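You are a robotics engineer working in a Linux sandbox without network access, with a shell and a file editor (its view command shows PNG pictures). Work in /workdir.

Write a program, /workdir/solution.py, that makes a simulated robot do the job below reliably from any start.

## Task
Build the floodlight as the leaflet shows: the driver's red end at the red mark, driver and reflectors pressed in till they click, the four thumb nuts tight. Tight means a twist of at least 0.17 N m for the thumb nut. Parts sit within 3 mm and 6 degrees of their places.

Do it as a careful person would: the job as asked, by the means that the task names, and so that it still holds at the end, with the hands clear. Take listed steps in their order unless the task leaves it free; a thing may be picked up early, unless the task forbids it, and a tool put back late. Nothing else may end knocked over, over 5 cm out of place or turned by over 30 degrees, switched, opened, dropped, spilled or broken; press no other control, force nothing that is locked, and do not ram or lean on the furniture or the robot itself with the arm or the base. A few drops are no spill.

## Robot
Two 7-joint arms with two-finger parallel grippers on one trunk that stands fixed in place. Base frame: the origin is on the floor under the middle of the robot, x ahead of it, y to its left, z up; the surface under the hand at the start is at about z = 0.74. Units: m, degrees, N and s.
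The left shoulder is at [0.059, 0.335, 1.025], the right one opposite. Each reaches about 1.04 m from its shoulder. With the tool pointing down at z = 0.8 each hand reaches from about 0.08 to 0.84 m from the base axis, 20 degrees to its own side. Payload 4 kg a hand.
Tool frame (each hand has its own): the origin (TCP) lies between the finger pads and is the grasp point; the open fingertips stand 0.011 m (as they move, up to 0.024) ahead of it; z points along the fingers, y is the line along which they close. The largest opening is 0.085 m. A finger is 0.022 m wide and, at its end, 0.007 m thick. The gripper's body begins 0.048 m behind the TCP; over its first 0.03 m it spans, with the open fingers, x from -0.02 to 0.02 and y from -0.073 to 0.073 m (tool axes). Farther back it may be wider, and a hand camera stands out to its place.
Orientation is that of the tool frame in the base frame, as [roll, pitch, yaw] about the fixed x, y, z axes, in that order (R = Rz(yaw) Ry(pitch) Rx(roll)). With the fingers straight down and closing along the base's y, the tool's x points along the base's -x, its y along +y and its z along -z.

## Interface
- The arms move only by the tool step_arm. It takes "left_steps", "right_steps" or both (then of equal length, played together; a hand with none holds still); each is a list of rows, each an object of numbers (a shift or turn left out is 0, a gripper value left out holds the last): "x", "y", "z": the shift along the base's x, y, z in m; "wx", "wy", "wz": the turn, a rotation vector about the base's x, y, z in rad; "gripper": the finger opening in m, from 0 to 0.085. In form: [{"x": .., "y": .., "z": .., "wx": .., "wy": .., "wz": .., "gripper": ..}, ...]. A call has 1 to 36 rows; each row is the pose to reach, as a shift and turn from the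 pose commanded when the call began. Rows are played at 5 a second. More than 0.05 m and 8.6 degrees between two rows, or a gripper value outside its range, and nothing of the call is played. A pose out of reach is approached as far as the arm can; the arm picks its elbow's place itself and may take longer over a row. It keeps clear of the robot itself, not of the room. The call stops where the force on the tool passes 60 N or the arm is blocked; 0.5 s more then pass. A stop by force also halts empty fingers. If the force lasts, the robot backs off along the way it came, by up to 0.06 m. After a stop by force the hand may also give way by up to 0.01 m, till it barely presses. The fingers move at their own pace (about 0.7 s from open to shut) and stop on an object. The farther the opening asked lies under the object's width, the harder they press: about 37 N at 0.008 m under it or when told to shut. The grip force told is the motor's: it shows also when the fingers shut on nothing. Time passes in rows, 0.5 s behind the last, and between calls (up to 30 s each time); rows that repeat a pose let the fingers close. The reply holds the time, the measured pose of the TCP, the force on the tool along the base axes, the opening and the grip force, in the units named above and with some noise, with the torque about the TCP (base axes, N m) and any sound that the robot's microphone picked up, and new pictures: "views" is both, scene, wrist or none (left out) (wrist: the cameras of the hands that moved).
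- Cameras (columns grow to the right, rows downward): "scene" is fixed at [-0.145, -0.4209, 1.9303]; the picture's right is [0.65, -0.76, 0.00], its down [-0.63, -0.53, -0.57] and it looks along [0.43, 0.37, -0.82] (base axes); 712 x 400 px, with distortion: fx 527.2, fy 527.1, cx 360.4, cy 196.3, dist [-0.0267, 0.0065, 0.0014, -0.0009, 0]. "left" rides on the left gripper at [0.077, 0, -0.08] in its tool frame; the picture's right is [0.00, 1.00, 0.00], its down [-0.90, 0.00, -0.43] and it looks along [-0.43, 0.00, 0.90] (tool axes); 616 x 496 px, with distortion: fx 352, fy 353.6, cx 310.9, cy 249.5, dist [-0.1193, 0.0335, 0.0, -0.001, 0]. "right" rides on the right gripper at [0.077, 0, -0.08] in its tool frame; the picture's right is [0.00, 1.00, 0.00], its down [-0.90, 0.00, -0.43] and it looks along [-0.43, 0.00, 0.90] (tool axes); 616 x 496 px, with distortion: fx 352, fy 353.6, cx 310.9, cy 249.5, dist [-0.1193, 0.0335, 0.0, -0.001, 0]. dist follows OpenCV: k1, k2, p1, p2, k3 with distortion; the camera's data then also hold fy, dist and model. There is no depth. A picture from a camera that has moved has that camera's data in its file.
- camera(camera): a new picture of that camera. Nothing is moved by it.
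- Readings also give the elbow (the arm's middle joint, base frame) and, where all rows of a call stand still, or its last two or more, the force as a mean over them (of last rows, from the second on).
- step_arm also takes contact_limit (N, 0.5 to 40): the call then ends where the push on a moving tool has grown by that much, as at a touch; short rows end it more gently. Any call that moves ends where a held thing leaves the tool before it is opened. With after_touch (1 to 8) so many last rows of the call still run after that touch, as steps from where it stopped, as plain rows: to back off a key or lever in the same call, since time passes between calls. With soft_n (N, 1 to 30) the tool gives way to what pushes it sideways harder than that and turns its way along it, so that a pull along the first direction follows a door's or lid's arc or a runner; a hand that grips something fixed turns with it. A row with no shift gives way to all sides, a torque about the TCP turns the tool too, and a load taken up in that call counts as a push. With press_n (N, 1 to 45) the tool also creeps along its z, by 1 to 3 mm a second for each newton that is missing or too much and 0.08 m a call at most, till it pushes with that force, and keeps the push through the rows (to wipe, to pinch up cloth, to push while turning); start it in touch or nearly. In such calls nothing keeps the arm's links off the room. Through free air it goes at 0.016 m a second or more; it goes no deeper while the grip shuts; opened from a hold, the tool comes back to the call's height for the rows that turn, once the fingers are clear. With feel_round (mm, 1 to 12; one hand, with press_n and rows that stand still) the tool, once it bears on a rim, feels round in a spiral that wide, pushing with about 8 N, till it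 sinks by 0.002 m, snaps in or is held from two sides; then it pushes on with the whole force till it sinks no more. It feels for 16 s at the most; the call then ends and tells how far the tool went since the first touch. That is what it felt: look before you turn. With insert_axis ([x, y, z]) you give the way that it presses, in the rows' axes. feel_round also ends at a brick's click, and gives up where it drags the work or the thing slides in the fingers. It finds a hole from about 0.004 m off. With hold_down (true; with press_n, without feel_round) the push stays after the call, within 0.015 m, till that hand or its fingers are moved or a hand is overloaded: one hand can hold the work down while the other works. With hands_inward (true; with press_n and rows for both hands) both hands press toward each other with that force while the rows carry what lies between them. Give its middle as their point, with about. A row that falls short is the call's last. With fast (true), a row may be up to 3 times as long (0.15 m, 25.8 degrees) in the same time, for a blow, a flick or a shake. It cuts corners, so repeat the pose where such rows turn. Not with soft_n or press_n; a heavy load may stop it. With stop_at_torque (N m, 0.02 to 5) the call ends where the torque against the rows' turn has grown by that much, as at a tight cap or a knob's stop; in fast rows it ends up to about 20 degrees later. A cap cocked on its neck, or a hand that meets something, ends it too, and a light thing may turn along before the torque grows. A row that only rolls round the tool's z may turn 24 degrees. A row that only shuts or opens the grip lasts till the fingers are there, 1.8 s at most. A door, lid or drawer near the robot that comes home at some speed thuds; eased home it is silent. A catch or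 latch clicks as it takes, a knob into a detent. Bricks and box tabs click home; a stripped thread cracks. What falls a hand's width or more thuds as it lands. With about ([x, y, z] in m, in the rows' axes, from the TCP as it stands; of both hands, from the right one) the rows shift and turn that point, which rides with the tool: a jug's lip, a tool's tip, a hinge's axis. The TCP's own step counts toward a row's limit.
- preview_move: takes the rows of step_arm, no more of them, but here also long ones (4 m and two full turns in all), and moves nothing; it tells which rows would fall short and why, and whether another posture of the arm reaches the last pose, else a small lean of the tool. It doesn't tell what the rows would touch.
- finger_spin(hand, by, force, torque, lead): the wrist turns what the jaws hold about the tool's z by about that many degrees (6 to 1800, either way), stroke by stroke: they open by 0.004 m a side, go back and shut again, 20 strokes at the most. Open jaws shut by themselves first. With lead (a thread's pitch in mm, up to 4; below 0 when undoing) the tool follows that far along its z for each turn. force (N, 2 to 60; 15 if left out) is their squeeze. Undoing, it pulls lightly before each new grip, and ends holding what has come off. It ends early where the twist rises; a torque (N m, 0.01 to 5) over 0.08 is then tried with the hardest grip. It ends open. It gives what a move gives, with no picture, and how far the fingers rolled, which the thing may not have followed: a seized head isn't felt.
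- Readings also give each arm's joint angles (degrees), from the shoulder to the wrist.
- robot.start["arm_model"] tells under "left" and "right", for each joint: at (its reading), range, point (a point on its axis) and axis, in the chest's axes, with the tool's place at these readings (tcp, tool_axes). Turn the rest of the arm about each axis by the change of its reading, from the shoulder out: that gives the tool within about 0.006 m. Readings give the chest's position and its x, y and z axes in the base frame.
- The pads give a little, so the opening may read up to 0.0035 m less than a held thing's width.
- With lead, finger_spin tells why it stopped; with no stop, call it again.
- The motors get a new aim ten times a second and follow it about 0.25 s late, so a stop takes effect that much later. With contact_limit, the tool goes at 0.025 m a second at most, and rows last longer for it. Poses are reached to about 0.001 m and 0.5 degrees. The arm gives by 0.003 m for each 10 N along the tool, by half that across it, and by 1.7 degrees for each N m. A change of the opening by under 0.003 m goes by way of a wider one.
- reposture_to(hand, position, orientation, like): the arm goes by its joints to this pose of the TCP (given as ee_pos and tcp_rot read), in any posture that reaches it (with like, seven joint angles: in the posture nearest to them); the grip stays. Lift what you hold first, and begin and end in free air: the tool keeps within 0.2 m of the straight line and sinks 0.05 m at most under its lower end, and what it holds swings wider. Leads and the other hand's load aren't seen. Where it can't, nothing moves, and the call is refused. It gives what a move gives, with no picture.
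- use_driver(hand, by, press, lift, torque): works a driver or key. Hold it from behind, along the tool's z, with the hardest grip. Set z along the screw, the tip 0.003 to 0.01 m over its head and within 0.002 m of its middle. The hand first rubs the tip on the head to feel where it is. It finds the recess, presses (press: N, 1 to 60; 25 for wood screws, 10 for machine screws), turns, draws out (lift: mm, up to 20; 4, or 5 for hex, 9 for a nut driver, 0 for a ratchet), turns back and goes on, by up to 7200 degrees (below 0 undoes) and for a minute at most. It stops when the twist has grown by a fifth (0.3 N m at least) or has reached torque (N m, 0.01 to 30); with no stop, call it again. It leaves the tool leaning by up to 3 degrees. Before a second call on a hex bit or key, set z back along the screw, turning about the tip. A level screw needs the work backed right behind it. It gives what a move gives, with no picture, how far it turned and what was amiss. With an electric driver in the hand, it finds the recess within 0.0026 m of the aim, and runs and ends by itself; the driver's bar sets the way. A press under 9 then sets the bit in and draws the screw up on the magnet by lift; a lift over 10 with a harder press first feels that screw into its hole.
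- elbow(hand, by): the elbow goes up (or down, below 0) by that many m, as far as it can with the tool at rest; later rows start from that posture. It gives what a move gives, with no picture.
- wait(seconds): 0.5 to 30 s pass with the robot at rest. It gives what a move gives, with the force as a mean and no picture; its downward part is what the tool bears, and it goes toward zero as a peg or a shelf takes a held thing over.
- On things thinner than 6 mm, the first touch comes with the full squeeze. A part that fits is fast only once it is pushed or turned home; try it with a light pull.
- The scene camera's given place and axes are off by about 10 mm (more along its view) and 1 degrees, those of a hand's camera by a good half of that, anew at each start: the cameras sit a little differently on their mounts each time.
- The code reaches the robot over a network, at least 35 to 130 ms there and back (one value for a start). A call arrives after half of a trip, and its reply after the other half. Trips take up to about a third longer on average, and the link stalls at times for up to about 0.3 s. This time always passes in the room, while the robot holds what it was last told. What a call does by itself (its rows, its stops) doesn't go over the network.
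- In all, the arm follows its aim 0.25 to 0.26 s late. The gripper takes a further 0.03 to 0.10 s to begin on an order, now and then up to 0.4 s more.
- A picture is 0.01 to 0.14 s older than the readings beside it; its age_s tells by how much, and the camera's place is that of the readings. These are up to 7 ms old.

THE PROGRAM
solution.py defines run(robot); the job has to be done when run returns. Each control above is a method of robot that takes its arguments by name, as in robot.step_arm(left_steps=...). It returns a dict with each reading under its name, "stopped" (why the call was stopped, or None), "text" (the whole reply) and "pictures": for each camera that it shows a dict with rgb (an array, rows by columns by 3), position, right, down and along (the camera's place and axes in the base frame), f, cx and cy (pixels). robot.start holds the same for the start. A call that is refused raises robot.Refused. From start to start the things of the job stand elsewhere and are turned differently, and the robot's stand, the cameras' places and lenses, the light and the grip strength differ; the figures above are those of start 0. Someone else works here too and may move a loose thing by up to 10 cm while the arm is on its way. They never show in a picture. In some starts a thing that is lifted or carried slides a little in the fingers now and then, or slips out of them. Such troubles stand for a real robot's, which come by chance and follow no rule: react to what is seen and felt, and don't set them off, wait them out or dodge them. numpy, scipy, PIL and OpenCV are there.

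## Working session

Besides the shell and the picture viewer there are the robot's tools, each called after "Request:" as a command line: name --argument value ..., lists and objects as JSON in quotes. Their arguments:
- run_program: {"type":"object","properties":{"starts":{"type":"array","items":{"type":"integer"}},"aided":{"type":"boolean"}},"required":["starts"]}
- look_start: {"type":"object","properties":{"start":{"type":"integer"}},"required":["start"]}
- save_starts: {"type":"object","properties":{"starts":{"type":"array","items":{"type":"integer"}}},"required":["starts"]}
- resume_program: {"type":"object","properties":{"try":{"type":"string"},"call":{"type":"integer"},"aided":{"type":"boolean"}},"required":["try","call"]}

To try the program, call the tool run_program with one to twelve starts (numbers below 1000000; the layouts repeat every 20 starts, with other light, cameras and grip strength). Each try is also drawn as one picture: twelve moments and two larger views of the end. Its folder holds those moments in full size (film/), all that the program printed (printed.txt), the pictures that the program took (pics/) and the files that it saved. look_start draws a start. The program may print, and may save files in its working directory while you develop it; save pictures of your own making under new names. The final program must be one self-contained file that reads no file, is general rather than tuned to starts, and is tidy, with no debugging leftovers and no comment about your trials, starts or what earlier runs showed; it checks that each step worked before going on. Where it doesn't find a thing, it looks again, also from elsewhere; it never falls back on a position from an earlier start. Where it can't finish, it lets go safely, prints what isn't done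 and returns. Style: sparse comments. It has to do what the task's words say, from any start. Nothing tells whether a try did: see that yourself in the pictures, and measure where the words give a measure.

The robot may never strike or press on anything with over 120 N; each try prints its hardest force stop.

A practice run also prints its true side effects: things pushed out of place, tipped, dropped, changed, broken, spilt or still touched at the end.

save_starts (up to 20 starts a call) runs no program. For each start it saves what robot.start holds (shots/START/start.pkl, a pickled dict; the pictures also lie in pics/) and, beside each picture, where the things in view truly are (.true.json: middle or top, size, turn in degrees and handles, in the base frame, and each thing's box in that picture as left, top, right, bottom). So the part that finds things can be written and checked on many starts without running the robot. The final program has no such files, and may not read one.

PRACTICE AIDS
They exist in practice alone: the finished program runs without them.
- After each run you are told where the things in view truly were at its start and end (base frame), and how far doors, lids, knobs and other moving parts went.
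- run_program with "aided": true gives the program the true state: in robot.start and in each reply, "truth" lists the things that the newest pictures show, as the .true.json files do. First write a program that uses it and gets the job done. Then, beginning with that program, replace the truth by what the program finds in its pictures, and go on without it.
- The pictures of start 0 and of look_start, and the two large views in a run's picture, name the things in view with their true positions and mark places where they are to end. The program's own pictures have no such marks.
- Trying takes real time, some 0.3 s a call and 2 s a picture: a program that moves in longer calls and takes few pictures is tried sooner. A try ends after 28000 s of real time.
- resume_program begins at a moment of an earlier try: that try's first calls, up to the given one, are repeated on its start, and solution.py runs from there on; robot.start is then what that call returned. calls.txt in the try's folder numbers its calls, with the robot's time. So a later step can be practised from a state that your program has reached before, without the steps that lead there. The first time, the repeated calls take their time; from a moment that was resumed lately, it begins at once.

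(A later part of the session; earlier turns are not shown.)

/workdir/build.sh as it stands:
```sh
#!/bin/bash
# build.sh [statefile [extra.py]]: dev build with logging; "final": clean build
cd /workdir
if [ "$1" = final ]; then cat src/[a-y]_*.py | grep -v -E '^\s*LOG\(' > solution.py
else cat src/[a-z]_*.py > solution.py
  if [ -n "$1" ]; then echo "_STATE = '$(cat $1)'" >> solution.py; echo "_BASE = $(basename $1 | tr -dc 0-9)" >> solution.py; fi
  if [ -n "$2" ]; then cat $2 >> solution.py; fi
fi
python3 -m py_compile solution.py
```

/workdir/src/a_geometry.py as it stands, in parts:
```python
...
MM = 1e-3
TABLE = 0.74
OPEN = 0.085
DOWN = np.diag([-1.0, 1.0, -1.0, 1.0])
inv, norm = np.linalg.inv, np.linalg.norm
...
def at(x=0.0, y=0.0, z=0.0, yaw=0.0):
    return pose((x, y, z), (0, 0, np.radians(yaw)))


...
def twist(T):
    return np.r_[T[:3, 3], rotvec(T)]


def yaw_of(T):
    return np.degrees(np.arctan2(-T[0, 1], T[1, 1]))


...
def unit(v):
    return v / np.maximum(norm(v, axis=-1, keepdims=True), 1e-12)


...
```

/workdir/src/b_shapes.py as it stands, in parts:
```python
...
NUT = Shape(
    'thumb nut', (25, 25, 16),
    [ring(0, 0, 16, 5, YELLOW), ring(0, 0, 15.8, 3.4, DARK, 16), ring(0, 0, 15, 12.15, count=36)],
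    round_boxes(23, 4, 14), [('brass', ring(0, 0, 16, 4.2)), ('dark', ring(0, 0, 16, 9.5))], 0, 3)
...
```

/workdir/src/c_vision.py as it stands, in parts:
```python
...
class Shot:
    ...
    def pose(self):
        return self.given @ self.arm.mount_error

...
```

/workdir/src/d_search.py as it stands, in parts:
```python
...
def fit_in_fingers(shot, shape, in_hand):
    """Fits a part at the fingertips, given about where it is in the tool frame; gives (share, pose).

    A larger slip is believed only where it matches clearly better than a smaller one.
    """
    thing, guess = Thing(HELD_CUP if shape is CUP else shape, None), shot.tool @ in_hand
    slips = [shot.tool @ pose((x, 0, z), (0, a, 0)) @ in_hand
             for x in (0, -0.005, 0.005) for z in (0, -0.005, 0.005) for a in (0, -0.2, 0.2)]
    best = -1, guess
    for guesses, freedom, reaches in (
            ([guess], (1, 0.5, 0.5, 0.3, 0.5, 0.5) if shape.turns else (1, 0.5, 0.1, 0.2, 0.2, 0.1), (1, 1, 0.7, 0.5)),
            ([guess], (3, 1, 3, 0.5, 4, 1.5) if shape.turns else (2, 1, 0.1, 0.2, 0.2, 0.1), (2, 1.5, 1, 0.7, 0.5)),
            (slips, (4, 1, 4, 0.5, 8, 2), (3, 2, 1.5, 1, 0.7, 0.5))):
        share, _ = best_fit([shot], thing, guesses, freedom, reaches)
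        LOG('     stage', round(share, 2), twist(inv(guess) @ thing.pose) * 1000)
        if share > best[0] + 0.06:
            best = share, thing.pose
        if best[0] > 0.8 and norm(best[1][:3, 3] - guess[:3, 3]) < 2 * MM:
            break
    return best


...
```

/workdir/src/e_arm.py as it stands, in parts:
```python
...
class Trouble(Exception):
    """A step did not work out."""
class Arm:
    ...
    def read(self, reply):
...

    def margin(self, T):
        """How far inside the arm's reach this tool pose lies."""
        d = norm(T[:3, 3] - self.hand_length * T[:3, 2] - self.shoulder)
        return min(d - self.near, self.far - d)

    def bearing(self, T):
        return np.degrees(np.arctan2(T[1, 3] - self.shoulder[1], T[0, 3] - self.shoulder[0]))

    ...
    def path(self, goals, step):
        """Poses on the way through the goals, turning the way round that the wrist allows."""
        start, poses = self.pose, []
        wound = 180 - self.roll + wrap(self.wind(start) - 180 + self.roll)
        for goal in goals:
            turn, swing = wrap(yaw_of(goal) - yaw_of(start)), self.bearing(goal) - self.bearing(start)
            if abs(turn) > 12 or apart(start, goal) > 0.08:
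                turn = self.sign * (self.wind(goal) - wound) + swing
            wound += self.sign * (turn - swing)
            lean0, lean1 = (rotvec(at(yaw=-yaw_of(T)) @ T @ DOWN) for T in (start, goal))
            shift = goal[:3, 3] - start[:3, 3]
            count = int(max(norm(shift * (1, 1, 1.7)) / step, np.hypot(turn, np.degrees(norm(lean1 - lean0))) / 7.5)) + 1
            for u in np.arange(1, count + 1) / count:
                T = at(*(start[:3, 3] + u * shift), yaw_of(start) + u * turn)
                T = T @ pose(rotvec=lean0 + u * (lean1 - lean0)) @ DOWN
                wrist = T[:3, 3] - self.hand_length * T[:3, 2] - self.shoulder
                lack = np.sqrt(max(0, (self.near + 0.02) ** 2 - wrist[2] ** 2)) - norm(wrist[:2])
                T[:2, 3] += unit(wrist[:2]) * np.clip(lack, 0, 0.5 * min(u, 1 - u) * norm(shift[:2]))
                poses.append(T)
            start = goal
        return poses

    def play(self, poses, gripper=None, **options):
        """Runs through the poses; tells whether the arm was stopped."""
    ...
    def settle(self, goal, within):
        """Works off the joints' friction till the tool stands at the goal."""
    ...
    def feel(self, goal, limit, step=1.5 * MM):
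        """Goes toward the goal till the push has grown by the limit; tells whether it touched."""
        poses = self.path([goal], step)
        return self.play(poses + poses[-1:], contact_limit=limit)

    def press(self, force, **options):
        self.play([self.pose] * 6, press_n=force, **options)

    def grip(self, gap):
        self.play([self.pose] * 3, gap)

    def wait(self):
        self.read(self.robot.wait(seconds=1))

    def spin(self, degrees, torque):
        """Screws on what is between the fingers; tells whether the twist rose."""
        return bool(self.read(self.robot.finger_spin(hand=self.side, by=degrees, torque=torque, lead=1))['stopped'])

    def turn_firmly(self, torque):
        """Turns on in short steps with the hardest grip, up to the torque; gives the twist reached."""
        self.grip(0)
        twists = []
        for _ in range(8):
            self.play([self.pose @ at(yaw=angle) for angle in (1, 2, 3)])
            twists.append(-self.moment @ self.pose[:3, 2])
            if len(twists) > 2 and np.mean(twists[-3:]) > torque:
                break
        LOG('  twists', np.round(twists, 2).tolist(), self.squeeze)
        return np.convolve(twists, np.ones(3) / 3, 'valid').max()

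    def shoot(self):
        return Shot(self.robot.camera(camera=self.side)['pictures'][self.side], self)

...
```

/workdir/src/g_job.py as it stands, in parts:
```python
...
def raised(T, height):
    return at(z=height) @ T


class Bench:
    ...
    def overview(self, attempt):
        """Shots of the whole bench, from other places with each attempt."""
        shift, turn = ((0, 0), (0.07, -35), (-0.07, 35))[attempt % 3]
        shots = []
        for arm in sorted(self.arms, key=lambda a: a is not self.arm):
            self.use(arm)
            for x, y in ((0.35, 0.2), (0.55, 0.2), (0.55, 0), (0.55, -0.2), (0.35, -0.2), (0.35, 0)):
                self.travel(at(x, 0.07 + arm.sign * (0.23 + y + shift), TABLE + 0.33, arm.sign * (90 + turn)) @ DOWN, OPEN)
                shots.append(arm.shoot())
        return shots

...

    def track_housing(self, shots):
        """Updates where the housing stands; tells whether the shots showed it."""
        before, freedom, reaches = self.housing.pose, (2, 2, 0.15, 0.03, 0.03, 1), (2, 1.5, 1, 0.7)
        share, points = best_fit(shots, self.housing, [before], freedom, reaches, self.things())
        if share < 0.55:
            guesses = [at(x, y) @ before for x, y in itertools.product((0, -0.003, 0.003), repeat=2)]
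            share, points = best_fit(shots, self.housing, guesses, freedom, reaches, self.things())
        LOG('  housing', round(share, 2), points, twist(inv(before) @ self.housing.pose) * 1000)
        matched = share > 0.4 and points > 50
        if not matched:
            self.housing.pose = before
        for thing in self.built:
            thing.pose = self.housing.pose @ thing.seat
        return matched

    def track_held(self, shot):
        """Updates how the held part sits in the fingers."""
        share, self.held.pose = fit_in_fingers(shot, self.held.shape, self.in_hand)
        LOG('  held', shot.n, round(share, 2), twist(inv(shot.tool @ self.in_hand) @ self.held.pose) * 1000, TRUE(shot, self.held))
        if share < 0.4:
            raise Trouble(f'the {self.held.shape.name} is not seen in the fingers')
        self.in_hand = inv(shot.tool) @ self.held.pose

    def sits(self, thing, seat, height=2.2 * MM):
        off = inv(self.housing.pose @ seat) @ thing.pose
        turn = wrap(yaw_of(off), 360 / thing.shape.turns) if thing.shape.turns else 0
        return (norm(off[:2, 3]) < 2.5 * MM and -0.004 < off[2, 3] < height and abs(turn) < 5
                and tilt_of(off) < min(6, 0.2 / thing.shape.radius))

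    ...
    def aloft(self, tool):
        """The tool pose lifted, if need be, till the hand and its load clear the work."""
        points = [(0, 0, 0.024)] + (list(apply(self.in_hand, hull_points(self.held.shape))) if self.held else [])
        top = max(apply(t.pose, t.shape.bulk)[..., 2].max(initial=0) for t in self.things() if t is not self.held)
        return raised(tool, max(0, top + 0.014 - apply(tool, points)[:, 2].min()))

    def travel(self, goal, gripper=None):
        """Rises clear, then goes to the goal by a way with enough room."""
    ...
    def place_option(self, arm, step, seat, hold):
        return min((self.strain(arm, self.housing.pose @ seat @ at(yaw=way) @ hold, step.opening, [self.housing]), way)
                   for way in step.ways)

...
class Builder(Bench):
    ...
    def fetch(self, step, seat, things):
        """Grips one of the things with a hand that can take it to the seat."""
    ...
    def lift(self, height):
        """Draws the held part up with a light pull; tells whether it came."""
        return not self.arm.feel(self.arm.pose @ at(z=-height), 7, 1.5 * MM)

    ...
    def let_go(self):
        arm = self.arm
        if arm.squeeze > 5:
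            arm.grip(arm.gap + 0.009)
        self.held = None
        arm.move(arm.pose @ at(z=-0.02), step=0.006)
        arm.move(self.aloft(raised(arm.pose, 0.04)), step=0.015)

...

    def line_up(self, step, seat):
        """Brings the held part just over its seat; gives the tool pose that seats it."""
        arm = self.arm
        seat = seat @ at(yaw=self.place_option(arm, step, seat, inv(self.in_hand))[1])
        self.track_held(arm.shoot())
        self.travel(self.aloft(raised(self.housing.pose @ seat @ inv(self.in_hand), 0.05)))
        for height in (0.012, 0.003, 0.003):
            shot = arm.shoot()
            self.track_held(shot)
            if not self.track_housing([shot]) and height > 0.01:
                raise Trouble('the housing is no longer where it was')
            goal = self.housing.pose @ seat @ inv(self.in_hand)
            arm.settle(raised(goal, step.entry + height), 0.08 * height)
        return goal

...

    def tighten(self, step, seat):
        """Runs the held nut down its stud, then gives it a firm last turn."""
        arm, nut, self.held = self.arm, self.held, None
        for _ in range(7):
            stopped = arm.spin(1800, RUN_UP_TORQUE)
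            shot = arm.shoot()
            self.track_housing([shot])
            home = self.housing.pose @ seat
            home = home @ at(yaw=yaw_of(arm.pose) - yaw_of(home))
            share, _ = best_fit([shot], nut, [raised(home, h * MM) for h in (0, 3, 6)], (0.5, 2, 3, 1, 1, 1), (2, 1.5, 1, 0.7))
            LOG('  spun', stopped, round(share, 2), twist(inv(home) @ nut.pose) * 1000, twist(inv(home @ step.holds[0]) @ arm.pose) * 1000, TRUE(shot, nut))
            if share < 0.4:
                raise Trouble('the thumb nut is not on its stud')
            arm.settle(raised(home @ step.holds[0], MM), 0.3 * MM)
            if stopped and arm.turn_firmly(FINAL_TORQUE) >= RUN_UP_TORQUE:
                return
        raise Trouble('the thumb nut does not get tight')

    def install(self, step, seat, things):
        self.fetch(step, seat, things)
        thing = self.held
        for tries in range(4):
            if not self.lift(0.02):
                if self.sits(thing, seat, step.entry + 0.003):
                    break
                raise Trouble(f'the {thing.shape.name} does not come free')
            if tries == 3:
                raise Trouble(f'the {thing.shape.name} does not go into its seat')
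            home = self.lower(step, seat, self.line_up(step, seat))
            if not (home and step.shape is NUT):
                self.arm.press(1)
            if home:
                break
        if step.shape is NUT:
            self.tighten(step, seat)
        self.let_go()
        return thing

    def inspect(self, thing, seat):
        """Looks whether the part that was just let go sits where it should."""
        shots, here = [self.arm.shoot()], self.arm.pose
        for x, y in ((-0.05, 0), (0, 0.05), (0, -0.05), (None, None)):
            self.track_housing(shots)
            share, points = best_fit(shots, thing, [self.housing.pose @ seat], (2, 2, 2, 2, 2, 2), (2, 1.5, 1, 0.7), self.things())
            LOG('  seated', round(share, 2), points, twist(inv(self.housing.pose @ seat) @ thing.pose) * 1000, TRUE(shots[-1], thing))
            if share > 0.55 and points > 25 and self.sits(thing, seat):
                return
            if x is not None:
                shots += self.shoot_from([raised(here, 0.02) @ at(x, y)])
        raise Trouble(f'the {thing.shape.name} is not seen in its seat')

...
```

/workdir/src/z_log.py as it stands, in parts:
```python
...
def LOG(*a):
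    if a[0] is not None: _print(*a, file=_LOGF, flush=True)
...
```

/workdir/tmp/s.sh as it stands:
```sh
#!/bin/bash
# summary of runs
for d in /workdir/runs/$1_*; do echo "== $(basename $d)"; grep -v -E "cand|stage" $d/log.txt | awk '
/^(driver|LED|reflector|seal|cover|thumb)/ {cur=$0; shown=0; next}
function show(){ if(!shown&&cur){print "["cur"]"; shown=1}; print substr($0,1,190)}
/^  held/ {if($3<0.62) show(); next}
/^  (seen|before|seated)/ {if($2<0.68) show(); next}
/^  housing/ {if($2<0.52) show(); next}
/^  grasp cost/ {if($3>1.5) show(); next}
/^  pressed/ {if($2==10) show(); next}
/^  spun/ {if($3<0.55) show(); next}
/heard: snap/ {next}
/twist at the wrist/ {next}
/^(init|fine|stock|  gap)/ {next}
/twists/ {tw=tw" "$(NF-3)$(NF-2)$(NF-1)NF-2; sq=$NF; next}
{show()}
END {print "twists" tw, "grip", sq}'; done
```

```bash
cd /workdir && python3 - <<'EOF'
import re
def sub(f,a,b):
    s=open(f).read(); assert s.count(a)==1,(f,a,s.count(a)); open(f,'w').write(s.replace(a,b))
f='src/e_arm.py'
sub(f,'''    def bearing(self, T):
''','''    def drawn_in(self, T, margin):
        """The tool pose, moved toward the shoulder if it lies too near the end of the reach."""
        wrist = self.wrist(T)
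        excess = norm(wrist[:2]) - np.sqrt((self.far - margin) ** 2 - wrist[2] ** 2)
        return at(*unit(wrist[:2]) * -max(0, excess)) @ T

    def bearing(self, T):
''')
sub(f,'''    def margin(self, T):
        """How far inside the arm's reach this tool pose lies."""
        d = norm(T[:3, 3] - self.hand_length * T[:3, 2] - self.shoulder)
''','''    def wrist(self, T):
        return T[:3, 3] - self.hand_length * T[:3, 2] - self.shoulder

    def margin(self, T):
        """How far inside the arm's reach this tool pose lies."""
        d = norm(self.wrist(T))
''')
sub(f,'''                wrist = T[:3, 3] - self.hand_length * T[:3, 2] - self.shoulder
''','''                wrist = self.wrist(T)
''')
sub(f,'''                poses.append(T)
''','''                poses.append(self.drawn_in(T, 0.005))
''')
sub(f,'''    def press(self, force, **options):
        self.play([self.pose] * 6, press_n=force, **options)
''','''    def press(self, force, **options):
        """Pushes along the fingers till the tool sinks no more."""
        for _ in range(3):
            height = self.pose[2, 3]
            self.play([self.pose] * 6, press_n=force, **options)
            if options or height - self.pose[2, 3] < 2 * MM:
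                break

    def turn(self, degrees, rows, **options):
        """Turns clockwise about the fingers' axis."""
        self.play([self.pose @ at(yaw=degrees * (k + 1) / rows) for k in range(rows)], **options)
''')
sub(f,'''        return bool(self.read(self.robot.finger_spin(hand=self.side, by=degrees, torque=torque, lead=1))['stopped'])
''','''        reply = self.read(self.robot.finger_spin(hand=self.side, by=degrees, torque=torque, lead=1))
        return 'twist' in (reply['stopped'] or '')
''')
sub(f,'''            self.play([self.pose @ at(yaw=angle) for angle in (1, 2, 3)])
''','''            self.turn(3, 3)
''')
f='src/d_search.py'
sub(f,'''        if best[0] > 0.8 and norm(best[1][:3, 3] - guess[:3, 3]) < 2 * MM:
            break
''','''        moved = norm(best[1][:3, 3] - guess[:3, 3])
        if (best[0] > 0.8 and moved < 2 * MM) or (best[0] > 0.6 and moved < 1.2 * MM and not shape.turns):
            break
''')
f='src/g_job.py'
sub(f,'''                self.travel(at(x, 0.07 + arm.sign * (0.23 + y + shift), TABLE + 0.33, arm.sign * (90 + turn)) @ DOWN, OPEN)
''','''                view = at(x, 0.07 + arm.sign * (0.23 + y + shift), TABLE + 0.33, arm.sign * (90 + turn)) @ DOWN
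                self.travel(arm.drawn_in(view, 0.025), OPEN)
''')
sub(f,'''    def track_housing(self, shots):''','''    def track_housing(self, shots, hints=()):''')
sub(f,'''self.housing, [before], freedom''','''self.housing, [before, *hints], freedom''')
a=open(f).read()
i,j=a.index('    def line_up('),a.index('    def tighten(')
a=a[:i]+'''    def line_up(self, step, seat, aside):
        """Brings the held part just over its seat and lowers it till it touches."""
        arm = self.arm
        self.track_held(arm.shoot())
        self.travel(self.aloft(raised(self.housing.pose @ seat @ inv(self.in_hand), 0.05)))
        for height in (0.012, 0.003, 0.003):
            shot = arm.shoot()
            self.track_held(shot)
            if not self.track_housing([shot]) and height > 0.01:
                raise Trouble('the housing is no longer where it was')
            goal = self.housing.pose @ seat @ inv(self.in_hand) @ at(aside)
            arm.settle(raised(goal, step.entry + height), 0.08 * height)
        arm.feel(raised(goal, -0.002), 4)

    def press_home(self, step, seat, clicks):
        """Presses the held part in, feeling round if it catches; tells whether it went home."""
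        arm, force = self.arm, 13 if step.clicks else 5
        for more, options in ((0, {}), (5, {'feel_round': 3})):
            arm.press(force + more, **options)
            shot = arm.shoot()
            self.track_held(shot)
            dragged = self.held.pose @ inv(seat)
            self.track_housing([shot], [at(*dragged[:2, 3], self.housing.pose[2, 3], yaw_of(dragged))] if options else [])
            LOG('  pressed', more, twist(inv(self.housing.pose @ seat) @ self.held.pose) * 1000, arm.force, arm.clicks - clicks)
            home = arm.clicks > clicks if step.clicks else self.sits(self.held, seat, 0.003)
            if home:
                break
        arm.press(1)
        return home

    def start_thread(self):
        """Turns the held nut a little on its stud; a light pull tells whether the thread took."""
        self.arm.press(3)
        self.arm.turn(30, 4, press_n=3)
        self.arm.press(1)
        took = self.arm.feel(raised(self.arm.pose, 0.006), 4, 0.5 * MM)
        LOG('  thread', took)
        return took

'''+a[j:]
i,j=a.index('    def install('),a.index('    def inspect(')
a=a[:i]+'''    def install(self, step, seat, things):
        self.fetch(step, seat, things)
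        thing, clicks = self.held, self.arm.clicks
        for aside in (0, -2.5 * MM, 2.5 * MM, None) if step.shape is NUT else (0, 0, 0, None):
            if not self.lift(0.02):
                if self.sits(thing, seat, step.entry + 0.003):
                    break
                raise Trouble(f'the {thing.shape.name} does not come free')
            if aside is None:
                raise Trouble(f'the {thing.shape.name} does not go into its seat')
            way = seat @ at(yaw=self.place_option(self.arm, step, seat, inv(self.in_hand))[1])
            self.line_up(step, way, aside)
            if self.start_thread() if step.shape is NUT else self.press_home(step, way, clicks):
                break
        if step.shape is NUT:
            self.tighten(step, seat)
        self.let_go()
        return thing

'''+a[j:]
open(f,'w').write(a)
EOF
sed -i 's|/^  pressed/ {if($2==10) show(); next}|/^  pressed/ {if($2==5) show(); next}\n/^  thread True/ {next}|' tmp/s.sh
./build.sh
```

```text
(no output)
```

Request:
run_program --starts '[2,3,5,6,7,8,10,11,12,13,14,15]' --aided true

```text
start 2: the program ran to its end; ended at 874 s after 452 calls; force stops 0; side effects: none; picture: runs/017_start2/film.png
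truly, at the start (base frame, m): floodlight housing middle [0.408, 0.238, 0.772], turned 10.0 degrees; led module middle [0.487, -0.012, 0.759], turned -94.0 degrees; led module middle [0.482, -0.084, 0.759], turned -94.0 degrees; led module middle [0.476, -0.155, 0.759], turned -94.0 degrees; seal frame middle [0.4, 0.512, 0.76], turned -91.0 degrees; glazed cover middle [0.564, 0.51, 0.778], turned -91.0 degrees; led driver middle [0.553, -0.089, 0.758], turned -94.0 degrees; reflector cup middle [0.582, 0.093, 0.749], turned -88.0 degrees; reflector cup middle [0.469, 0.083, 0.749], turned 32.0 degrees; reflector cup middle [0.393, -0.206, 0.749], turned 47.0 degrees; thumb nut middle [0.385, 0.085, 0.748], turned -131.0 degrees; thumb nut middle [0.318, -0.04, 0.754], turned 140.0 degrees; thumb nut middle [0.332, -0.1, 0.754], turned 86.0 degrees; thumb nut middle [0.399, -0.127, 0.754], turned -88.0 degrees; floodlight parts board middle [0.442, -0.081, 0.747], turned -94.0 degrees; address label middle [0.595, -0.345, 0.815], turned -90.0 degrees
truly, at the end (base frame, m): floodlight housing middle [0.418, 0.244, 0.772], turned 12.0 degrees; led module middle [0.474, 0.219, 0.763], turned 12.0 degrees; led module middle [0.426, 0.208, 0.763], turned 12.0 degrees; led module middle [0.377, 0.198, 0.763], turned 12.0 degrees; seal frame middle [0.4, 0.512, 0.76], turned -91.0 degrees; glazed cover middle [0.564, 0.51, 0.778], turned -91.0 degrees; led driver middle [0.414, 0.265, 0.77], turned 12.0 degrees; reflector cup middle [0.426, 0.208, 0.776], turned -166.0 degrees; reflector cup middle [0.377, 0.198, 0.776], turned 119.0 degrees; reflector cup middle [0.606, 0.223, 0.756], turned 142.0 degrees; thumb nut middle [0.385, 0.085, 0.748], turned -131.0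 degrees; thumb nut middle [0.318, -0.041, 0.754], turned 141.0 degrees; thumb nut middle [0.332, -0.101, 0.754], turned 86.0 degrees; thumb nut middle [0.399, -0.128, 0.754], turned -88.0 degrees; floodlight cover board middle [0.476, 0.511, 0.749], turned -91.0 degrees; floodlight parts board middle [0.442, -0.082, 0.747], turned -94.0 degrees
Looking again: the reflector does not go into its seat.
Looking again: the reflector is no longer where it was.
Looking again: the reflector is no longer where it was.
Looking again: the reflector is no longer where it was.
Looking again: the right arm fell short of a pose.
Looking again: the right arm fell short of a pose.
Looking again: the right arm fell short of a pose.
Stopped: the reflector could not be fitted.
Stopped: the right arm fell short of a pose.
Not done: reflector, seal frame, cover, thumb nut, thumb nut, thumb nut, thumb nut.

start 3: the program ran to its end; ended at 1815 s after 677 calls; force stops 0; side effects: none; picture: runs/017_start3/film.png
truly, at the start (base frame, m): floodlight housing middle [0.466, 0.202, 0.772], turned -110.0 degrees; led module middle [0.434, 0.007, 0.759], turned -92.0 degrees; led module middle [0.431, -0.065, 0.759], turned -92.0 degrees; led module middle [0.429, -0.137, 0.759], turned -92.0 degrees; seal frame middle [0.326, 0.478, 0.76], turned -79.0 degrees; glazed cover middle [0.487, 0.509, 0.778], turned -79.0 degrees; led driver middle [0.602, -0.055, 0.752], turned 107.0 degrees; reflector cup middle [0.359, -0.282, 0.749], turned -84.0 degrees; reflector cup middle [0.362, 0.008, 0.755], turned -69.0 degrees; reflector cup middle [0.498, -0.051, 0.755], turned -34.0 degrees; thumb nut middle [0.249, 0.235, 0.748], turned -61.0 degrees; thumb nut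 middle [0.296, 0.015, 0.754], turned -178.0 degrees; thumb nut middle [0.251, -0.025, 0.754], turned -56.0 degrees; thumb nut middle [0.349, -0.122, 0.754], turned -158.0 degrees; address label middle [0.545, -0.345, 0.815], turned -90.0 degrees; floodlight leaflet middle [0.761, 0.201, 0.873], turned -87.0 degrees
truly, at the end (base frame, m): floodlight housing middle [0.469, 0.201, 0.772], turned -111.0 degrees; led module middle [0.452, 0.261, 0.763], turned -110.0 degrees; led module middle [0.418, 0.167, 0.763], turned -110.0 degrees; led module middle [0.435, 0.214, 0.763], turned -110.0 degrees; seal frame middle [0.456, 0.205, 0.788], turned -110.0 degrees; glazed cover middle [0.456, 0.205, 0.811], turned -111.0 degrees; led driver middle [0.489, 0.194, 0.77], turned -110.0 degrees; reflector cup middle [0.418, 0.167, 0.776], turned -91.0 degrees; reflector cup middle [0.435, 0.214, 0.776], turned -66.0 degrees; reflector cup middle [0.452, 0.261, 0.776], turned -37.0 degrees; thumb nut middle [0.368, 0.147, 0.805], turned -41.0 degrees; thumb nut middle [0.429, 0.308, 0.805], turned -119.0 degrees; thumb nut middle [0.543, 0.265, 0.805], turned 43.0 degrees; thumb nut middle [0.483, 0.104, 0.805], turned -106.0 degrees; floodlight cover board middle [0.401, 0.493, 0.749], turned -79.0 degrees; red banana plug middle [0.469, -0.661, 0.746], turned 0.0 degrees
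Looking again: the fingers did not close on the seal frame.
The floodlight is built.

start 5: the program ran to its end; ended at 1576 s after 561 calls; force stops 0; side effects: none; picture: runs/017_start5/film.png
truly, at the start (base frame, m): floodlight housing middle [0.505, 0.195, 0.772], turned -111.0 degrees; led module middle [0.495, 0.007, 0.759], turned -90.0 degrees; led module middle [0.495, -0.065, 0.759], turned -90.0 degrees; led module middle [0.495, -0.137, 0.759], turned -90.0 degrees; seal frame middle [0.381, 0.505, 0.76], turned -95.0 degrees; glazed cover middle [0.599, 0.572, 0.774], turned 60.0 degrees; led driver middle [0.598, -0.117, 0.758], turned 95.0 degrees; reflector cup middle [0.331, 0.196, 0.749], turned -155.0 degrees; reflector cup middle [0.572, 0.025, 0.755], turned 111.0 degrees; reflector cup middle [0.331, -0.233, 0.749], turned -144.0 degrees; thumb nut middle [0.304, 0.025, 0.754], turned 50.0 degrees; thumb nut middle [0.305, -0.077, 0.754], turned 41.0 degrees; thumb nut middle [0.347, -0.092, 0.754], turned 90.0 degrees; thumb nut middle [0.41, -0.24, 0.748], turned 140.0 degrees; address label middle [0.595, -0.345, 0.815], turned -90.0 degrees; floodlight parts board middle [0.455, -0.065, 0.747], turned -90.0 degrees
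truly, at the end (base frame, m): floodlight housing middle [0.508, 0.196, 0.772], turned -113.0 degrees; led module middle [0.494, 0.256, 0.763], turned -113.0 degrees; led module middle [0.475, 0.21, 0.763], turned -113.0 degrees; led module middle [0.455, 0.164, 0.763], turned -113.0 degrees; seal frame middle [0.496, 0.202, 0.788], turned -113.0 degrees; glazed cover middle [0.496, 0.202, 0.811], turned 67.0 degrees; led driver middle [0.528, 0.187, 0.77], turned -113.0 degrees; reflector cup middle [0.475, 0.21, 0.776], turned -178.0 degrees; reflector cup middle [0.494, 0.256, 0.776], turned 88.0 degrees; reflector cup middle [0.455, 0.164, 0.776], turned -136.0 degrees; thumb nut middle [0.518, 0.099, 0.805], turned 29.0 degrees; thumb nut middle [0.406, 0.146, 0.805], turned 84.0 degrees; thumb nut middle [0.472, 0.304, 0.805], turned -162.0 degrees; thumb nut middle [0.585, 0.257, 0.805], turned 160.0 degrees; floodlight cover board middle [0.457, 0.499, 0.749], turned -95.0 degrees; red banana plug middle [0.519, -0.661, 0.746], turned 0.0 degrees
The floodlight is built.

start 6: the program ran to its end; ended at 1713 s after 629 calls; force stops 0; side effects: none; picture: runs/017_start6/film.png
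truly, at the start (base frame, m): floodlight housing middle [0.437, 0.195, 0.772], turned 178.0 degrees; led module middle [0.545, -0.043, 0.759], turned -90.0 degrees; led module middle [0.545, -0.115, 0.759], turned -90.0 degrees; led module middle [0.545, -0.187, 0.759], turned -90.0 degrees; seal frame middle [0.429, 0.415, 0.76], turned -90.0 degrees; glazed cover middle [0.634, 0.367, 0.777], turned -90.0 degrees; led driver middle [0.617, -0.115, 0.758], turned -90.0 degrees; reflector cup middle [0.717, -0.138, 0.749], turned -92.0 degrees; reflector cup middle [0.488, -0.203, 0.755], turned -171.0 degrees; reflector cup middle [0.433, 0.066, 0.749], turned -11.0 degrees; thumb nut middle [0.354, 0.031, 0.748], turned 9.0 degrees; thumb nut middle [0.461, -0.042, 0.754], turned -140.0 degrees; thumb nut middle [0.327, -0.142, 0.748], turned 58.0 degrees; thumb nut middle [0.404, -0.169, 0.754], turned -45.0 degrees; floodlight cover board middle [0.505, 0.415, 0.749], turned -90.0 degrees; floodlight parts board middle [0.505, -0.115, 0.747], turned -90.0 degrees
truly, at the end (base frame, m): floodlight housing middle [0.435, 0.194, 0.772], turned 178.0 degrees; led module middle [0.486, 0.229, 0.763], turned -2.0 degrees; led module middle [0.436, 0.23, 0.763], turned -2.0 degrees; led module middle [0.386, 0.232, 0.763], turned -1.0 degrees; seal frame middle [0.434, 0.208, 0.788], turned -2.0 degrees; glazed cover middle [0.434, 0.208, 0.811], turned -2.0 degrees; led driver middle [0.434, 0.172, 0.77], turned 178.0 degrees; reflector cup middle [0.386, 0.232, 0.776], turned 42.0 degrees; reflector cup middle [0.436, 0.23, 0.776], turned -69.0 degrees; reflector cup middle [0.486, 0.229, 0.776], turned 74.0 degrees; thumb nut middle [0.347, 0.151, 0.805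], turned 29.0 degrees; thumb nut middle [0.523, 0.266, 0.805], turned -86.0 degrees; thumb nut middle [0.351, 0.273, 0.805], turned 120.0 degrees; thumb nut middle [0.519, 0.144, 0.805], turned -14.0 degrees; floodlight cover board middle [0.505, 0.415, 0.749], turned -90.0 degrees; red banana plug middle [0.569, -0.71, 0.746], turned 0.0 degrees
Looking again: the fingers met something beside the thumb nut.
The floodlight is built.

start 7: the program ran to its end; ended at 721 s after 398 calls; force stops 0; side effects: none; picture: runs/017_start7/film.png
truly, at the start (base frame, m): floodlight housing middle [0.542, 0.06, 0.772], turned -19.0 degrees; led module middle [0.545, -0.143, 0.759], turned -90.0 degrees; led module middle [0.545, -0.215, 0.759], turned -90.0 degrees; led module middle [0.545, -0.287, 0.759], turned -90.0 degrees; seal frame middle [0.433, 0.338, 0.76], turned -92.0 degrees; glazed cover middle [0.653, 0.394, 0.777], turned 177.0 degrees; led driver middle [0.631, -0.254, 0.758], turned 115.0 degrees; reflector cup middle [0.425, -0.428, 0.749], turned -62.0 degrees; reflector cup middle [0.511, -0.4, 0.749], turned -53.0 degrees; reflector cup middle [0.469, -0.287, 0.755], turned 90.0 degrees; thumb nut middle [0.327, -0.022, 0.748], turned -124.0 degrees; thumb nut middle [0.447, -0.118, 0.754], turned 36.0 degrees; thumb nut middle [0.42, -0.244, 0.754], turned -110.0 degrees; thumb nut middle [0.397, -0.296, 0.754], turned 90.0 degrees; floodlight parts board middle [0.505, -0.215, 0.747], turned -90.0 degrees; address label middle [0.645, -0.495, 0.815], turned -90.0 degrees
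truly, at the end (base frame, m): floodlight housing middle [0.542, 0.062, 0.772], turned -19.0 degrees; led module middle [0.484, 0.044, 0.763], turned -19.0 degrees; led module middle [0.53, 0.027, 0.763], turned -19.0 degrees; led module middle [0.578, 0.012, 0.763], turned -19.0 degrees; seal frame middle [0.433, 0.338, 0.76], turned -92.0 degrees; glazed cover middle [0.653, 0.394, 0.777], turned 177.0 degrees; led driver middle [0.549, 0.082, 0.77], turned -19.0 degrees; reflector cup middle [0.425, -0.428, 0.749], turned -62.0 degrees; reflector cup middle [0.511, -0.4, 0.749], turned -53.0 degrees; reflector cup middle [0.469, -0.287, 0.755], turned 90.0 degrees; thumb nut middle [0.327, -0.022, 0.748], turned -124.0 degrees; thumb nut middle [0.42, -0.244, 0.754], turned -110.0 degrees; thumb nut middle [0.397, -0.296, 0.754], turned 90.0 degrees; floodlight leaflet middle [0.861, 0.056, 0.873], turned -99.0 degrees; floodlight cover board middle [0.509, 0.335, 0.749], turned -92.0 degrees; address label middle [0.645, -0.495, 0.815], turned -90.0 degrees
Looking again: the reflector is no longer between the fingers.
Looking again: the reflector is no longer between the fingers.
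Looking again: the reflector is no longer between the fingers.
Looking again: the reflector is no longer between the fingers.
Looking again: the reflector is no longer between the fingers.
Looking again: the reflector is no longer between the fingers.
Looking again: the left arm fell short of a pose.
Stopped: the reflector could not be fitted.
Stopped: the left arm fell short of a pose.
Not done: reflector, reflector, reflector, seal frame, cover, thumb nut, thumb nut, thumb nut, thumb nut.

start 8: the program ran to its end; ended at 1712 s after 640 calls; force stops 0; side effects: none; picture: runs/017_start8/film.png
truly, at the start (base frame, m): floodlight housing middle [0.34, 0.032, 0.772], turned -76.0 degrees; led module middle [0.445, -0.143, 0.759], turned -90.0 degrees; led module middle [0.445, -0.215, 0.759], turned -90.0 degrees; led module middle [0.445, -0.287, 0.759], turned -90.0 degrees; seal frame middle [0.321, 0.337, 0.76], turned -93.0 degrees; glazed cover middle [0.484, 0.329, 0.778], turned -93.0 degrees; led driver middle [0.506, -0.185, 0.758], turned 83.0 degrees; reflector cup middle [0.57, 0.093, 0.749], turned -40.0 degrees; reflector cup middle [0.513, -0.366, 0.749], turned 166.0 degrees; reflector cup middle [0.41, -0.366, 0.749], turned 100.0 degrees; thumb nut middle [0.23, -0.152, 0.75], turned 165.0 degrees; thumb nut middle [0.252, -0.218, 0.754], turned -33.0 degrees; thumb nut middle [0.29, -0.268, 0.754], turned -95.0 degrees; thumb nut middle [0.315, -0.427, 0.748], turned 170.0 degrees; address label middle [0.545, -0.495, 0.815], turned -90.0 degrees; label feeder middle [0.571, -0.495, 0.777], turned -90.0 degrees
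truly, at the end (base frame, m): floodlight housing middle [0.339, 0.032, 0.772], turned -76.0 degrees; led module middle [0.291, 0.072, 0.763], turned -76.0 degrees; led module middle [0.303, 0.024, 0.763], turned -76.0 degrees; led module middle [0.315, -0.025, 0.763], turned -76.0 degrees; seal frame middle [0.326, 0.028, 0.788], turned -76.0 degrees; glazed cover middle [0.324, 0.029, 0.811], turned -76.0 degrees; led driver middle [0.36, 0.037, 0.77], turned -76.0 degrees; reflector cup middle [0.291, 0.072, 0.776], turned -40.0 degrees; reflector cup middle [0.315, -0.025, 0.776], turned 165.0 degrees; reflector cup middle [0.303, 0.024, 0.776], turned 128.0 degrees; thumb nut middle [0.286, -0.069, 0.805], turned 99.0 degrees; thumb nut middle [0.364, 0.127, 0.805], turned 3.0 degrees; thumb nut middle [0.405, -0.04, 0.805], turned -58.0 degrees; thumb nut middle [0.245, 0.098, 0.805], turned -89.0 degrees; address label middle [0.545, -0.495, 0.815], turned -90.0 degrees; label feeder middle [0.571, -0.495, 0.777], turned -90.0 degrees
Looking again: the thumb nut is no longer between the fingers.
The floodlight is built.

start 10: the program ran to its end; ended at 1699 s after 722 calls; force stops 0; side effects: none; picture: runs/017_start10/film.png
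truly, at the start (base frame, m): floodlight housing middle [0.428, 0.166, 0.772], turned -93.0 degrees; led module middle [0.437, -0.046, 0.759], turned -89.0 degrees; led module middle [0.439, -0.118, 0.759], turned -89.0 degrees; led module middle [0.441, -0.19, 0.759], turned -89.0 degrees; seal frame middle [0.306, 0.431, 0.76], turned -93.0 degrees; glazed cover middle [0.5, 0.485, 0.777], turned 94.0 degrees; led driver middle [0.605, -0.042, 0.752], turned -68.0 degrees; reflector cup middle [0.257, -0.052, 0.755], turned 122.0 degrees; reflector cup middle [0.285, 0.22, 0.749], turned -36.0 degrees; reflector cup middle [0.586, 0.076, 0.749], turned 134.0 degrees; thumb nut middle [0.394, 0.023, 0.748], turned 71.0 degrees; thumb nut middle [0.34, -0.117, 0.754], turned -161.0 degrees; thumb nut middle [0.255, -0.134, 0.754], turned 11.0 degrees; thumb nut middle [0.378, -0.187, 0.754], turned -86.0 degrees; address label middle [0.545, -0.395, 0.815], turned -90.0 degrees; floodlight parts board middle [0.399, -0.119, 0.747], turned -89.0 degrees
truly, at the end (base frame, m): floodlight housing middle [0.426, 0.166, 0.772], turned -93.0 degrees; led module middle [0.393, 0.217, 0.763], turned -93.0 degrees; led module middle [0.39, 0.167, 0.763], turned -93.0 degrees; led module middle [0.387, 0.118, 0.763], turned -93.0 degrees; seal frame middle [0.411, 0.166, 0.788], turned -93.0 degrees; glazed cover middle [0.411, 0.166, 0.811], turned 87.0 degrees; led driver middle [0.448, 0.165, 0.77], turned -93.0 degrees; reflector cup middle [0.393, 0.217, 0.776], turned 151.0 degrees; reflector cup middle [0.39, 0.167, 0.776], turned -76.0 degrees; reflector cup middle [0.387, 0.118, 0.776], turned 162.0 degrees; thumb nut middle [0.356, 0.255, 0.805], turned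 113.0 degrees; thumb nut middle [0.442, 0.047, 0.753], turned 123.0 degrees; thumb nut middle [0.477, 0.249, 0.805], turned 124.0 degrees; thumb nut middle [0.469, 0.077, 0.805], turned -47.0 degrees; floodlight cover board middle [0.381, 0.427, 0.749], turned -93.0 degrees; floodlight parts board middle [0.399, -0.119, 0.747], turned -89.0 degrees
Looking again: the left hand lost its part.
Looking again: no thumb nut is to be seen.
Looking again: no thumb nut is to be seen.
Looking again: no thumb nut is to be seen.
Looking again: no thumb nut is to be seen.
Looking again: no thumb nut is to be seen.
Looking again: the right arm fell short of a pose.
Looking again: the right arm fell short of a pose.
Stopped: the thumb nut could not be fitted.
Stopped: the right arm fell short of a pose.
Not done: thumb nut.

start 11: the program ran to its end; ended at 481 s after 270 calls; force stops 0; side effects: none; picture: runs/017_start11/film.png
truly, at the start (base frame, m): floodlight housing middle [0.404, 0.124, 0.772], turned -88.0 degrees; led module middle [0.445, -0.043, 0.759], turned -90.0 degrees; led module middle [0.445, -0.115, 0.759], turned -90.0 degrees; led module middle [0.445, -0.187, 0.759], turned -90.0 degrees; seal frame middle [0.316, 0.421, 0.76], turned -94.0 degrees; glazed cover middle [0.479, 0.41, 0.778], turned -94.0 degrees; led driver middle [0.504, -0.066, 0.758], turned -85.0 degrees; reflector cup middle [0.266, -0.29, 0.749], turned -2.0 degrees; reflector cup middle [0.27, 0.051, 0.749], turned 5.0 degrees; reflector cup middle [0.381, -0.266, 0.749], turned -9.0 degrees; thumb nut middle [0.392, -0.047, 0.754], turned -27.0 degrees; thumb nut middle [0.342, -0.092, 0.754], turned -53.0 degrees; thumb nut middle [0.4, -0.165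, 0.754], turned 89.0 degrees; thumb nut middle [0.462, -0.324, 0.748], turned 12.0 degrees; floodlight leaflet middle [0.705, 0.211, 0.873], turned -84.0 degrees; address label middle [0.545, -0.395, 0.815], turned -90.0 degrees
truly, at the end (base frame, m): floodlight housing middle [0.404, 0.124, 0.772], turned -88.0 degrees; led module middle [0.367, 0.173, 0.763], turned -89.0 degrees; led module middle [0.398, -0.055, 0.751], turned -103.0 degrees; led module middle [0.369, 0.123, 0.763], turned -88.0 degrees; seal frame middle [0.316, 0.421, 0.76], turned -94.0 degrees; glazed cover middle [0.479, 0.41, 0.778], turned -94.0 degrees; led driver middle [0.426, 0.125, 0.77], turned -88.0 degrees; reflector cup middle [0.27, 0.051, 0.749], turned 5.0 degrees; thumb nut middle [0.318, -0.047, 0.754], turned -16.0 degrees; thumb nut middle [0.342, -0.092, 0.754], turned -53.0 degrees; thumb nut middle [0.4, -0.165, 0.754], turned 89.0 degrees; floodlight leaflet middle [0.705, 0.211, 0.873], turned -84.0 degrees; red banana plug middle [0.469, -0.71, 0.746], turned 0.0 degrees; red banana plug middle [0.511, -0.71, 0.746], turned 0.0 degrees; red patch lead middle [0.49, -0.823, 0.742]; label feeder middle [0.571, -0.395, 0.777], turned -90.0 degrees
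Looking again: the left hand lost its part.
Looking again: the LED module is no longer where it was.
Looking again: no LED module is to be seen.
Looking again: no LED module is to be seen.
Looking again: the left arm fell short of a pose.
Looking again: the left arm fell short of a pose.
Looking again: the left arm fell short of a pose.
Looking again: the left arm fell short of a pose.
Stopped: the LED module could not be fitted.
Stopped: the left arm fell short of a pose.
Not done: LED module, reflector, reflector, reflector, seal frame, cover, thumb nut, thumb nut, thumb nut, thumb nut.

start 12: the program ran to its end; ended at 1720 s after 601 calls; force stops 0; side effects: none; picture: runs/017_start12/film.png
truly, at the start (base frame, m): floodlight housing middle [0.546, 0.185, 0.772], turned -89.0 degrees; led module middle [0.545, 0.007, 0.759], turned -90.0 degrees; led module middle [0.545, -0.065, 0.759], turned -90.0 degrees; led module middle [0.545, -0.137, 0.759], turned -90.0 degrees; seal frame middle [0.409, 0.451, 0.76], turned -90.0 degrees; glazed cover middle [0.601, 0.413, 0.778], turned 86.0 degrees; led driver middle [0.61, -0.026, 0.758], turned 84.0 degrees; reflector cup middle [0.402, -0.251, 0.749], turned -16.0 degrees; reflector cup middle [0.609, -0.22, 0.749], turned 38.0 degrees; reflector cup middle [0.363, -0.022, 0.755], turned -65.0 degrees; thumb nut middle [0.465, 0.032, 0.754], turned 145.0 degrees; thumb nut middle [0.468, -0.065, 0.754], turned -23.0 degrees; thumb nut middle [0.426, -0.089, 0.754], turned 4.0 degrees; thumb nut middle [0.484, -0.22, 0.748], turned -112.0 degrees; floodlight parts board middle [0.505, -0.065, 0.747], turned -90.0 degrees; address label middle [0.645, -0.345, 0.815], turned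 -90.0 degrees
truly, at the end (base frame, m): floodlight housing middle [0.547, 0.187, 0.772], turned -89.0 degrees; led module middle [0.51, 0.236, 0.763], turned -89.0 degrees; led module middle [0.511, 0.186, 0.763], turned -89.0 degrees; led module middle [0.512, 0.136, 0.763], turned -89.0 degrees; seal frame middle [0.534, 0.187, 0.788], turned -89.0 degrees; glazed cover middle [0.533, 0.187, 0.811], turned 91.0 degrees; led driver middle [0.569, 0.187, 0.77], turned -89.0 degrees; reflector cup middle [0.511, 0.186, 0.776], turned 15.0 degrees; reflector cup middle [0.512, 0.136, 0.776], turned 40.0 degrees; reflector cup middle [0.51, 0.236, 0.776], turned -48.0 degrees; thumb nut middle [0.592, 0.274, 0.805], turned 172.0 degrees; thumb nut middle [0.47, 0.272, 0.805], turned 24.0 degrees; thumb nut middle [0.595, 0.102, 0.805], turned 46.0 degrees; thumb nut middle [0.473, 0.1, 0.805], turned -96.0 degrees; floodlight cover board middle [0.485, 0.452, 0.749], turned -90.0 degrees; red banana plug middle [0.569, -0.66, 0.746], turned 0.0 degrees
Looking again: the reflector is no longer between the fingers.
The floodlight is built.

start 13: the program ran to its end; ended at 2031 s after 794 calls; force stops 0; side effects: none; picture: runs/017_start13/film.png
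truly, at the start (base frame, m): floodlight housing middle [0.495, 0.176, 0.772], turned -85.0 degrees; led module middle [0.495, 0.007, 0.759], turned -90.0 degrees; led module middle [0.495, -0.065, 0.759], turned -90.0 degrees; led module middle [0.495, -0.137, 0.759], turned -90.0 degrees; seal frame middle [0.369, 0.502, 0.76], turned -89.0 degrees; glazed cover middle [0.561, 0.468, 0.778], turned -78.0 degrees; led driver middle [0.567, -0.065, 0.758], turned -90.0 degrees; reflector cup middle [0.316, 0.106, 0.749], turned 33.0 degrees; reflector cup middle [0.285, -0.204, 0.749], turned -96.0 degrees; reflector cup middle [0.356, 0.021, 0.755], turned -129.0 degrees; thumb nut middle [0.289, 0.168, 0.748], turned -90.0 degrees; thumb nut middle [0.347, -0.038, 0.754], turned 90.0 degrees; thumb nut middle [0.389, -0.078, 0.754], turned 72.0 degrees; thumb nut middle [0.277, -0.138, 0.748], turned 178.0 degrees; floodlight leaflet middle [0.787, 0.229, 0.873], turned -89.0 degrees; floodlight parts board middle [0.455, -0.065, 0.747], turned -90.0 degrees
truly, at the end (base frame, m): floodlight housing middle [0.496, 0.175, 0.772], turned -86.0 degrees; led module middle [0.457, 0.223, 0.763], turned -87.0 degrees; led module middle [0.46, 0.173, 0.763], turned -86.0 degrees; led module middle [0.463, 0.123, 0.763], turned -86.0 degrees; seal frame middle [0.482, 0.175, 0.788], turned -87.0 degrees; glazed cover middle [0.482, 0.174, 0.811], turned -86.0 degrees; led driver middle [0.518, 0.177, 0.77], turned -86.0 degrees; reflector cup middle [0.46, 0.173, 0.776], turned 51.0 degrees; reflector cup middle [0.463, 0.123, 0.776], turned -63.0 degrees; reflector cup middle [0.457, 0.223, 0.776], turned -110.0 degrees; thumb nut middle [0.537, 0.264, 0.805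], turned -48.0 degrees; thumb nut middle [0.548, 0.093, 0.805], turned 84.0 degrees; thumb nut middle [0.415, 0.256, 0.805], turned 78.0 degrees; thumb nut middle [0.427, 0.085, 0.805], turned 177.0 degrees; floodlight cover board middle [0.445, 0.503, 0.749], turned -89.0 degrees; red banana plug middle [0.519, -0.66, 0.746], turned 0.0 degrees
Looking again: the fingers did not close on the thumb nut.
Looking again: the fingers did not close on the thumb nut.
Looking again: the fingers did not close on the thumb nut.
Looking again: the fingers did not close on the thumb nut.
The floodlight is built.

start 14: the program ran to its end; ended at 759 s after 433 calls; force stops 0; side effects: none; picture: runs/017_start14/film.png
truly, at the start (base frame, m): floodlight housing middle [0.467, 0.196, 0.772], turned 155.0 degrees; led module middle [0.545, 0.007, 0.759], turned -90.0 degrees; led module middle [0.545, -0.065, 0.759], turned -90.0 degrees; led module middle [0.545, -0.137, 0.759], turned -90.0 degrees; seal frame middle [0.405, 0.483, 0.76], turned -89.0 degrees; glazed cover middle [0.607, 0.533, 0.778], turned 88.0 degrees; led driver middle [0.617, -0.065, 0.758], turned -90.0 degrees; reflector cup middle [0.514, -0.239, 0.749], turned 172.0 degrees; reflector cup middle [0.431, -0.058, 0.755], turned 0.0 degrees; reflector cup middle [0.424, -0.155, 0.755], turned -89.0 degrees; thumb nut middle [0.435, 0.004, 0.754], turned 122.0 degrees; thumb nut middle [0.355, -0.031, 0.754], turned -15.0 degrees; thumb nut middle [0.328, -0.104, 0.748], turned -105.0 degrees; thumb nut middle [0.433, -0.225, 0.748], turned -133.0 degrees; address label middle [0.645, -0.345, 0.815], turned -90.0 degrees; floodlight parts board middle [0.505, -0.065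, 0.747], turned -90.0 degrees
truly, at the end (base frame, m): floodlight housing middle [0.467, 0.194, 0.772], turned 156.0 degrees; led module middle [0.527, 0.208, 0.763], turned -24.0 degrees; led module middle [0.481, 0.227, 0.763], turned -24.0 degrees; led module middle [0.437, 0.248, 0.763], turned -24.0 degrees; seal frame middle [0.473, 0.208, 0.788], turned -24.0 degrees; glazed cover middle [0.472, 0.207, 0.811], turned 156.0 degrees; led driver middle [0.458, 0.175, 0.77], turned 156.0 degrees; reflector cup middle [0.437, 0.248, 0.776], turned -107.0 degrees; reflector cup middle [0.527, 0.208, 0.776], turned 81.0 degrees; reflector cup middle [0.481, 0.227, 0.776], turned 7.0 degrees; thumb nut middle [0.42, -0.075, 0.754], turned 120.0 degrees; thumb nut middle [0.355, -0.031, 0.754], turned -15.0 degrees; floodlight parts board middle [0.505, -0.065, 0.747], turned -90.0 degrees; red banana plug middle [0.569, -0.661, 0.746], turned 0.0 degrees; red banana plug middle [0.611, -0.661, 0.746], turned 0.0 degrees; floodlight leaflet middle [0.856, 0.272, 0.873], turned -94.0 degrees
Looking again: the thumb nut is no longer between the fingers.
Looking again: the left arm fell short of a pose.
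Looking again: the left arm fell short of a pose.
Looking again: the left arm fell short of a pose.
Looking again: the left arm fell short of a pose.
Looking again: the left arm fell short of a pose.
Looking again: the left arm fell short of a pose.
Stopped: the thumb nut could not be fitted.
Stopped: the left arm fell short of a pose.
Not done: thumb nut, thumb nut, thumb nut, thumb nut.

start 15: the program ran to its end; ended at 1740 s after 625 calls; force stops 0; side effects: none; picture: runs/017_start15/film.png
truly, at the start (base frame, m): floodlight housing middle [0.507, 0.035, 0.772], turned -175.0 degrees; led module middle [0.496, -0.136, 0.759], turned -91.0 degrees; led module middle [0.495, -0.208, 0.759], turned -91.0 degrees; led module middle [0.493, -0.28, 0.759], turned -91.0 degrees; seal frame middle [0.384, 0.323, 0.76], turned -85.0 degrees; glazed cover middle [0.547, 0.337, 0.778], turned -85.0 degrees; led driver middle [0.587, -0.178, 0.758], turned -74.0 degrees; reflector cup middle [0.71, -0.214, 0.749], turned -11.0 degrees; reflector cup middle [0.453, -0.431, 0.749], turned -25.0 degrees; reflector cup middle [0.423, -0.362, 0.749], turned 11.0 degrees; thumb nut middle [0.398, -0.136, 0.754], turned -144.0 degrees; thumb nut middle [0.347, -0.178, 0.754], turned 89.0 degrees; thumb nut middle [0.386, -0.238, 0.754], turned -75.0 degrees; thumb nut middle [0.356, -0.414, 0.748], turned -125.0 degrees; address label middle [0.595, -0.495, 0.815], turned -90.0 degrees; label feeder middle [0.621, -0.495, 0.777], turned -90.0 degrees
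truly, at the end (base frame, m): floodlight housing middle [0.508, 0.032, 0.772], turned -174.0 degrees; led module middle [0.554, 0.073, 0.763], turned 6.0 degrees; led module middle [0.503, 0.068, 0.763], turned 6.0 degrees; led module middle [0.454, 0.063, 0.763], turned 6.0 degrees; seal frame middle [0.507, 0.046, 0.788], turned -174.0 degrees; glazed cover middle [0.507, 0.045, 0.811], turned -174.0 degrees; led driver middle [0.51, 0.01, 0.77], turned -174.0 degrees; reflector cup middle [0.454, 0.063, 0.776], turned 131.0 degrees; reflector cup middle [0.554, 0.073, 0.776], turned 116.0 degrees; reflector cup middle [0.503, 0.068, 0.776], turned 138.0 degrees; thumb nut middle [0.414, 0.098, 0.805], turned -108.0 degrees; thumb nut middle [0.598, -0.006, 0.805], turned 91.0 degrees; thumb nut middle [0.585, 0.116, 0.805], turned -30.0 degrees; thumb nut middle [0.427, -0.024, 0.805], turned -65.0 degrees; address label middle [0.595, -0.495, 0.815], turned -90.0 degrees; label feeder middle [0.621, -0.495, 0.777], turned -90.0 degrees
Looking again: the reflector is no longer between the fingers.
The floodlight is built.
```

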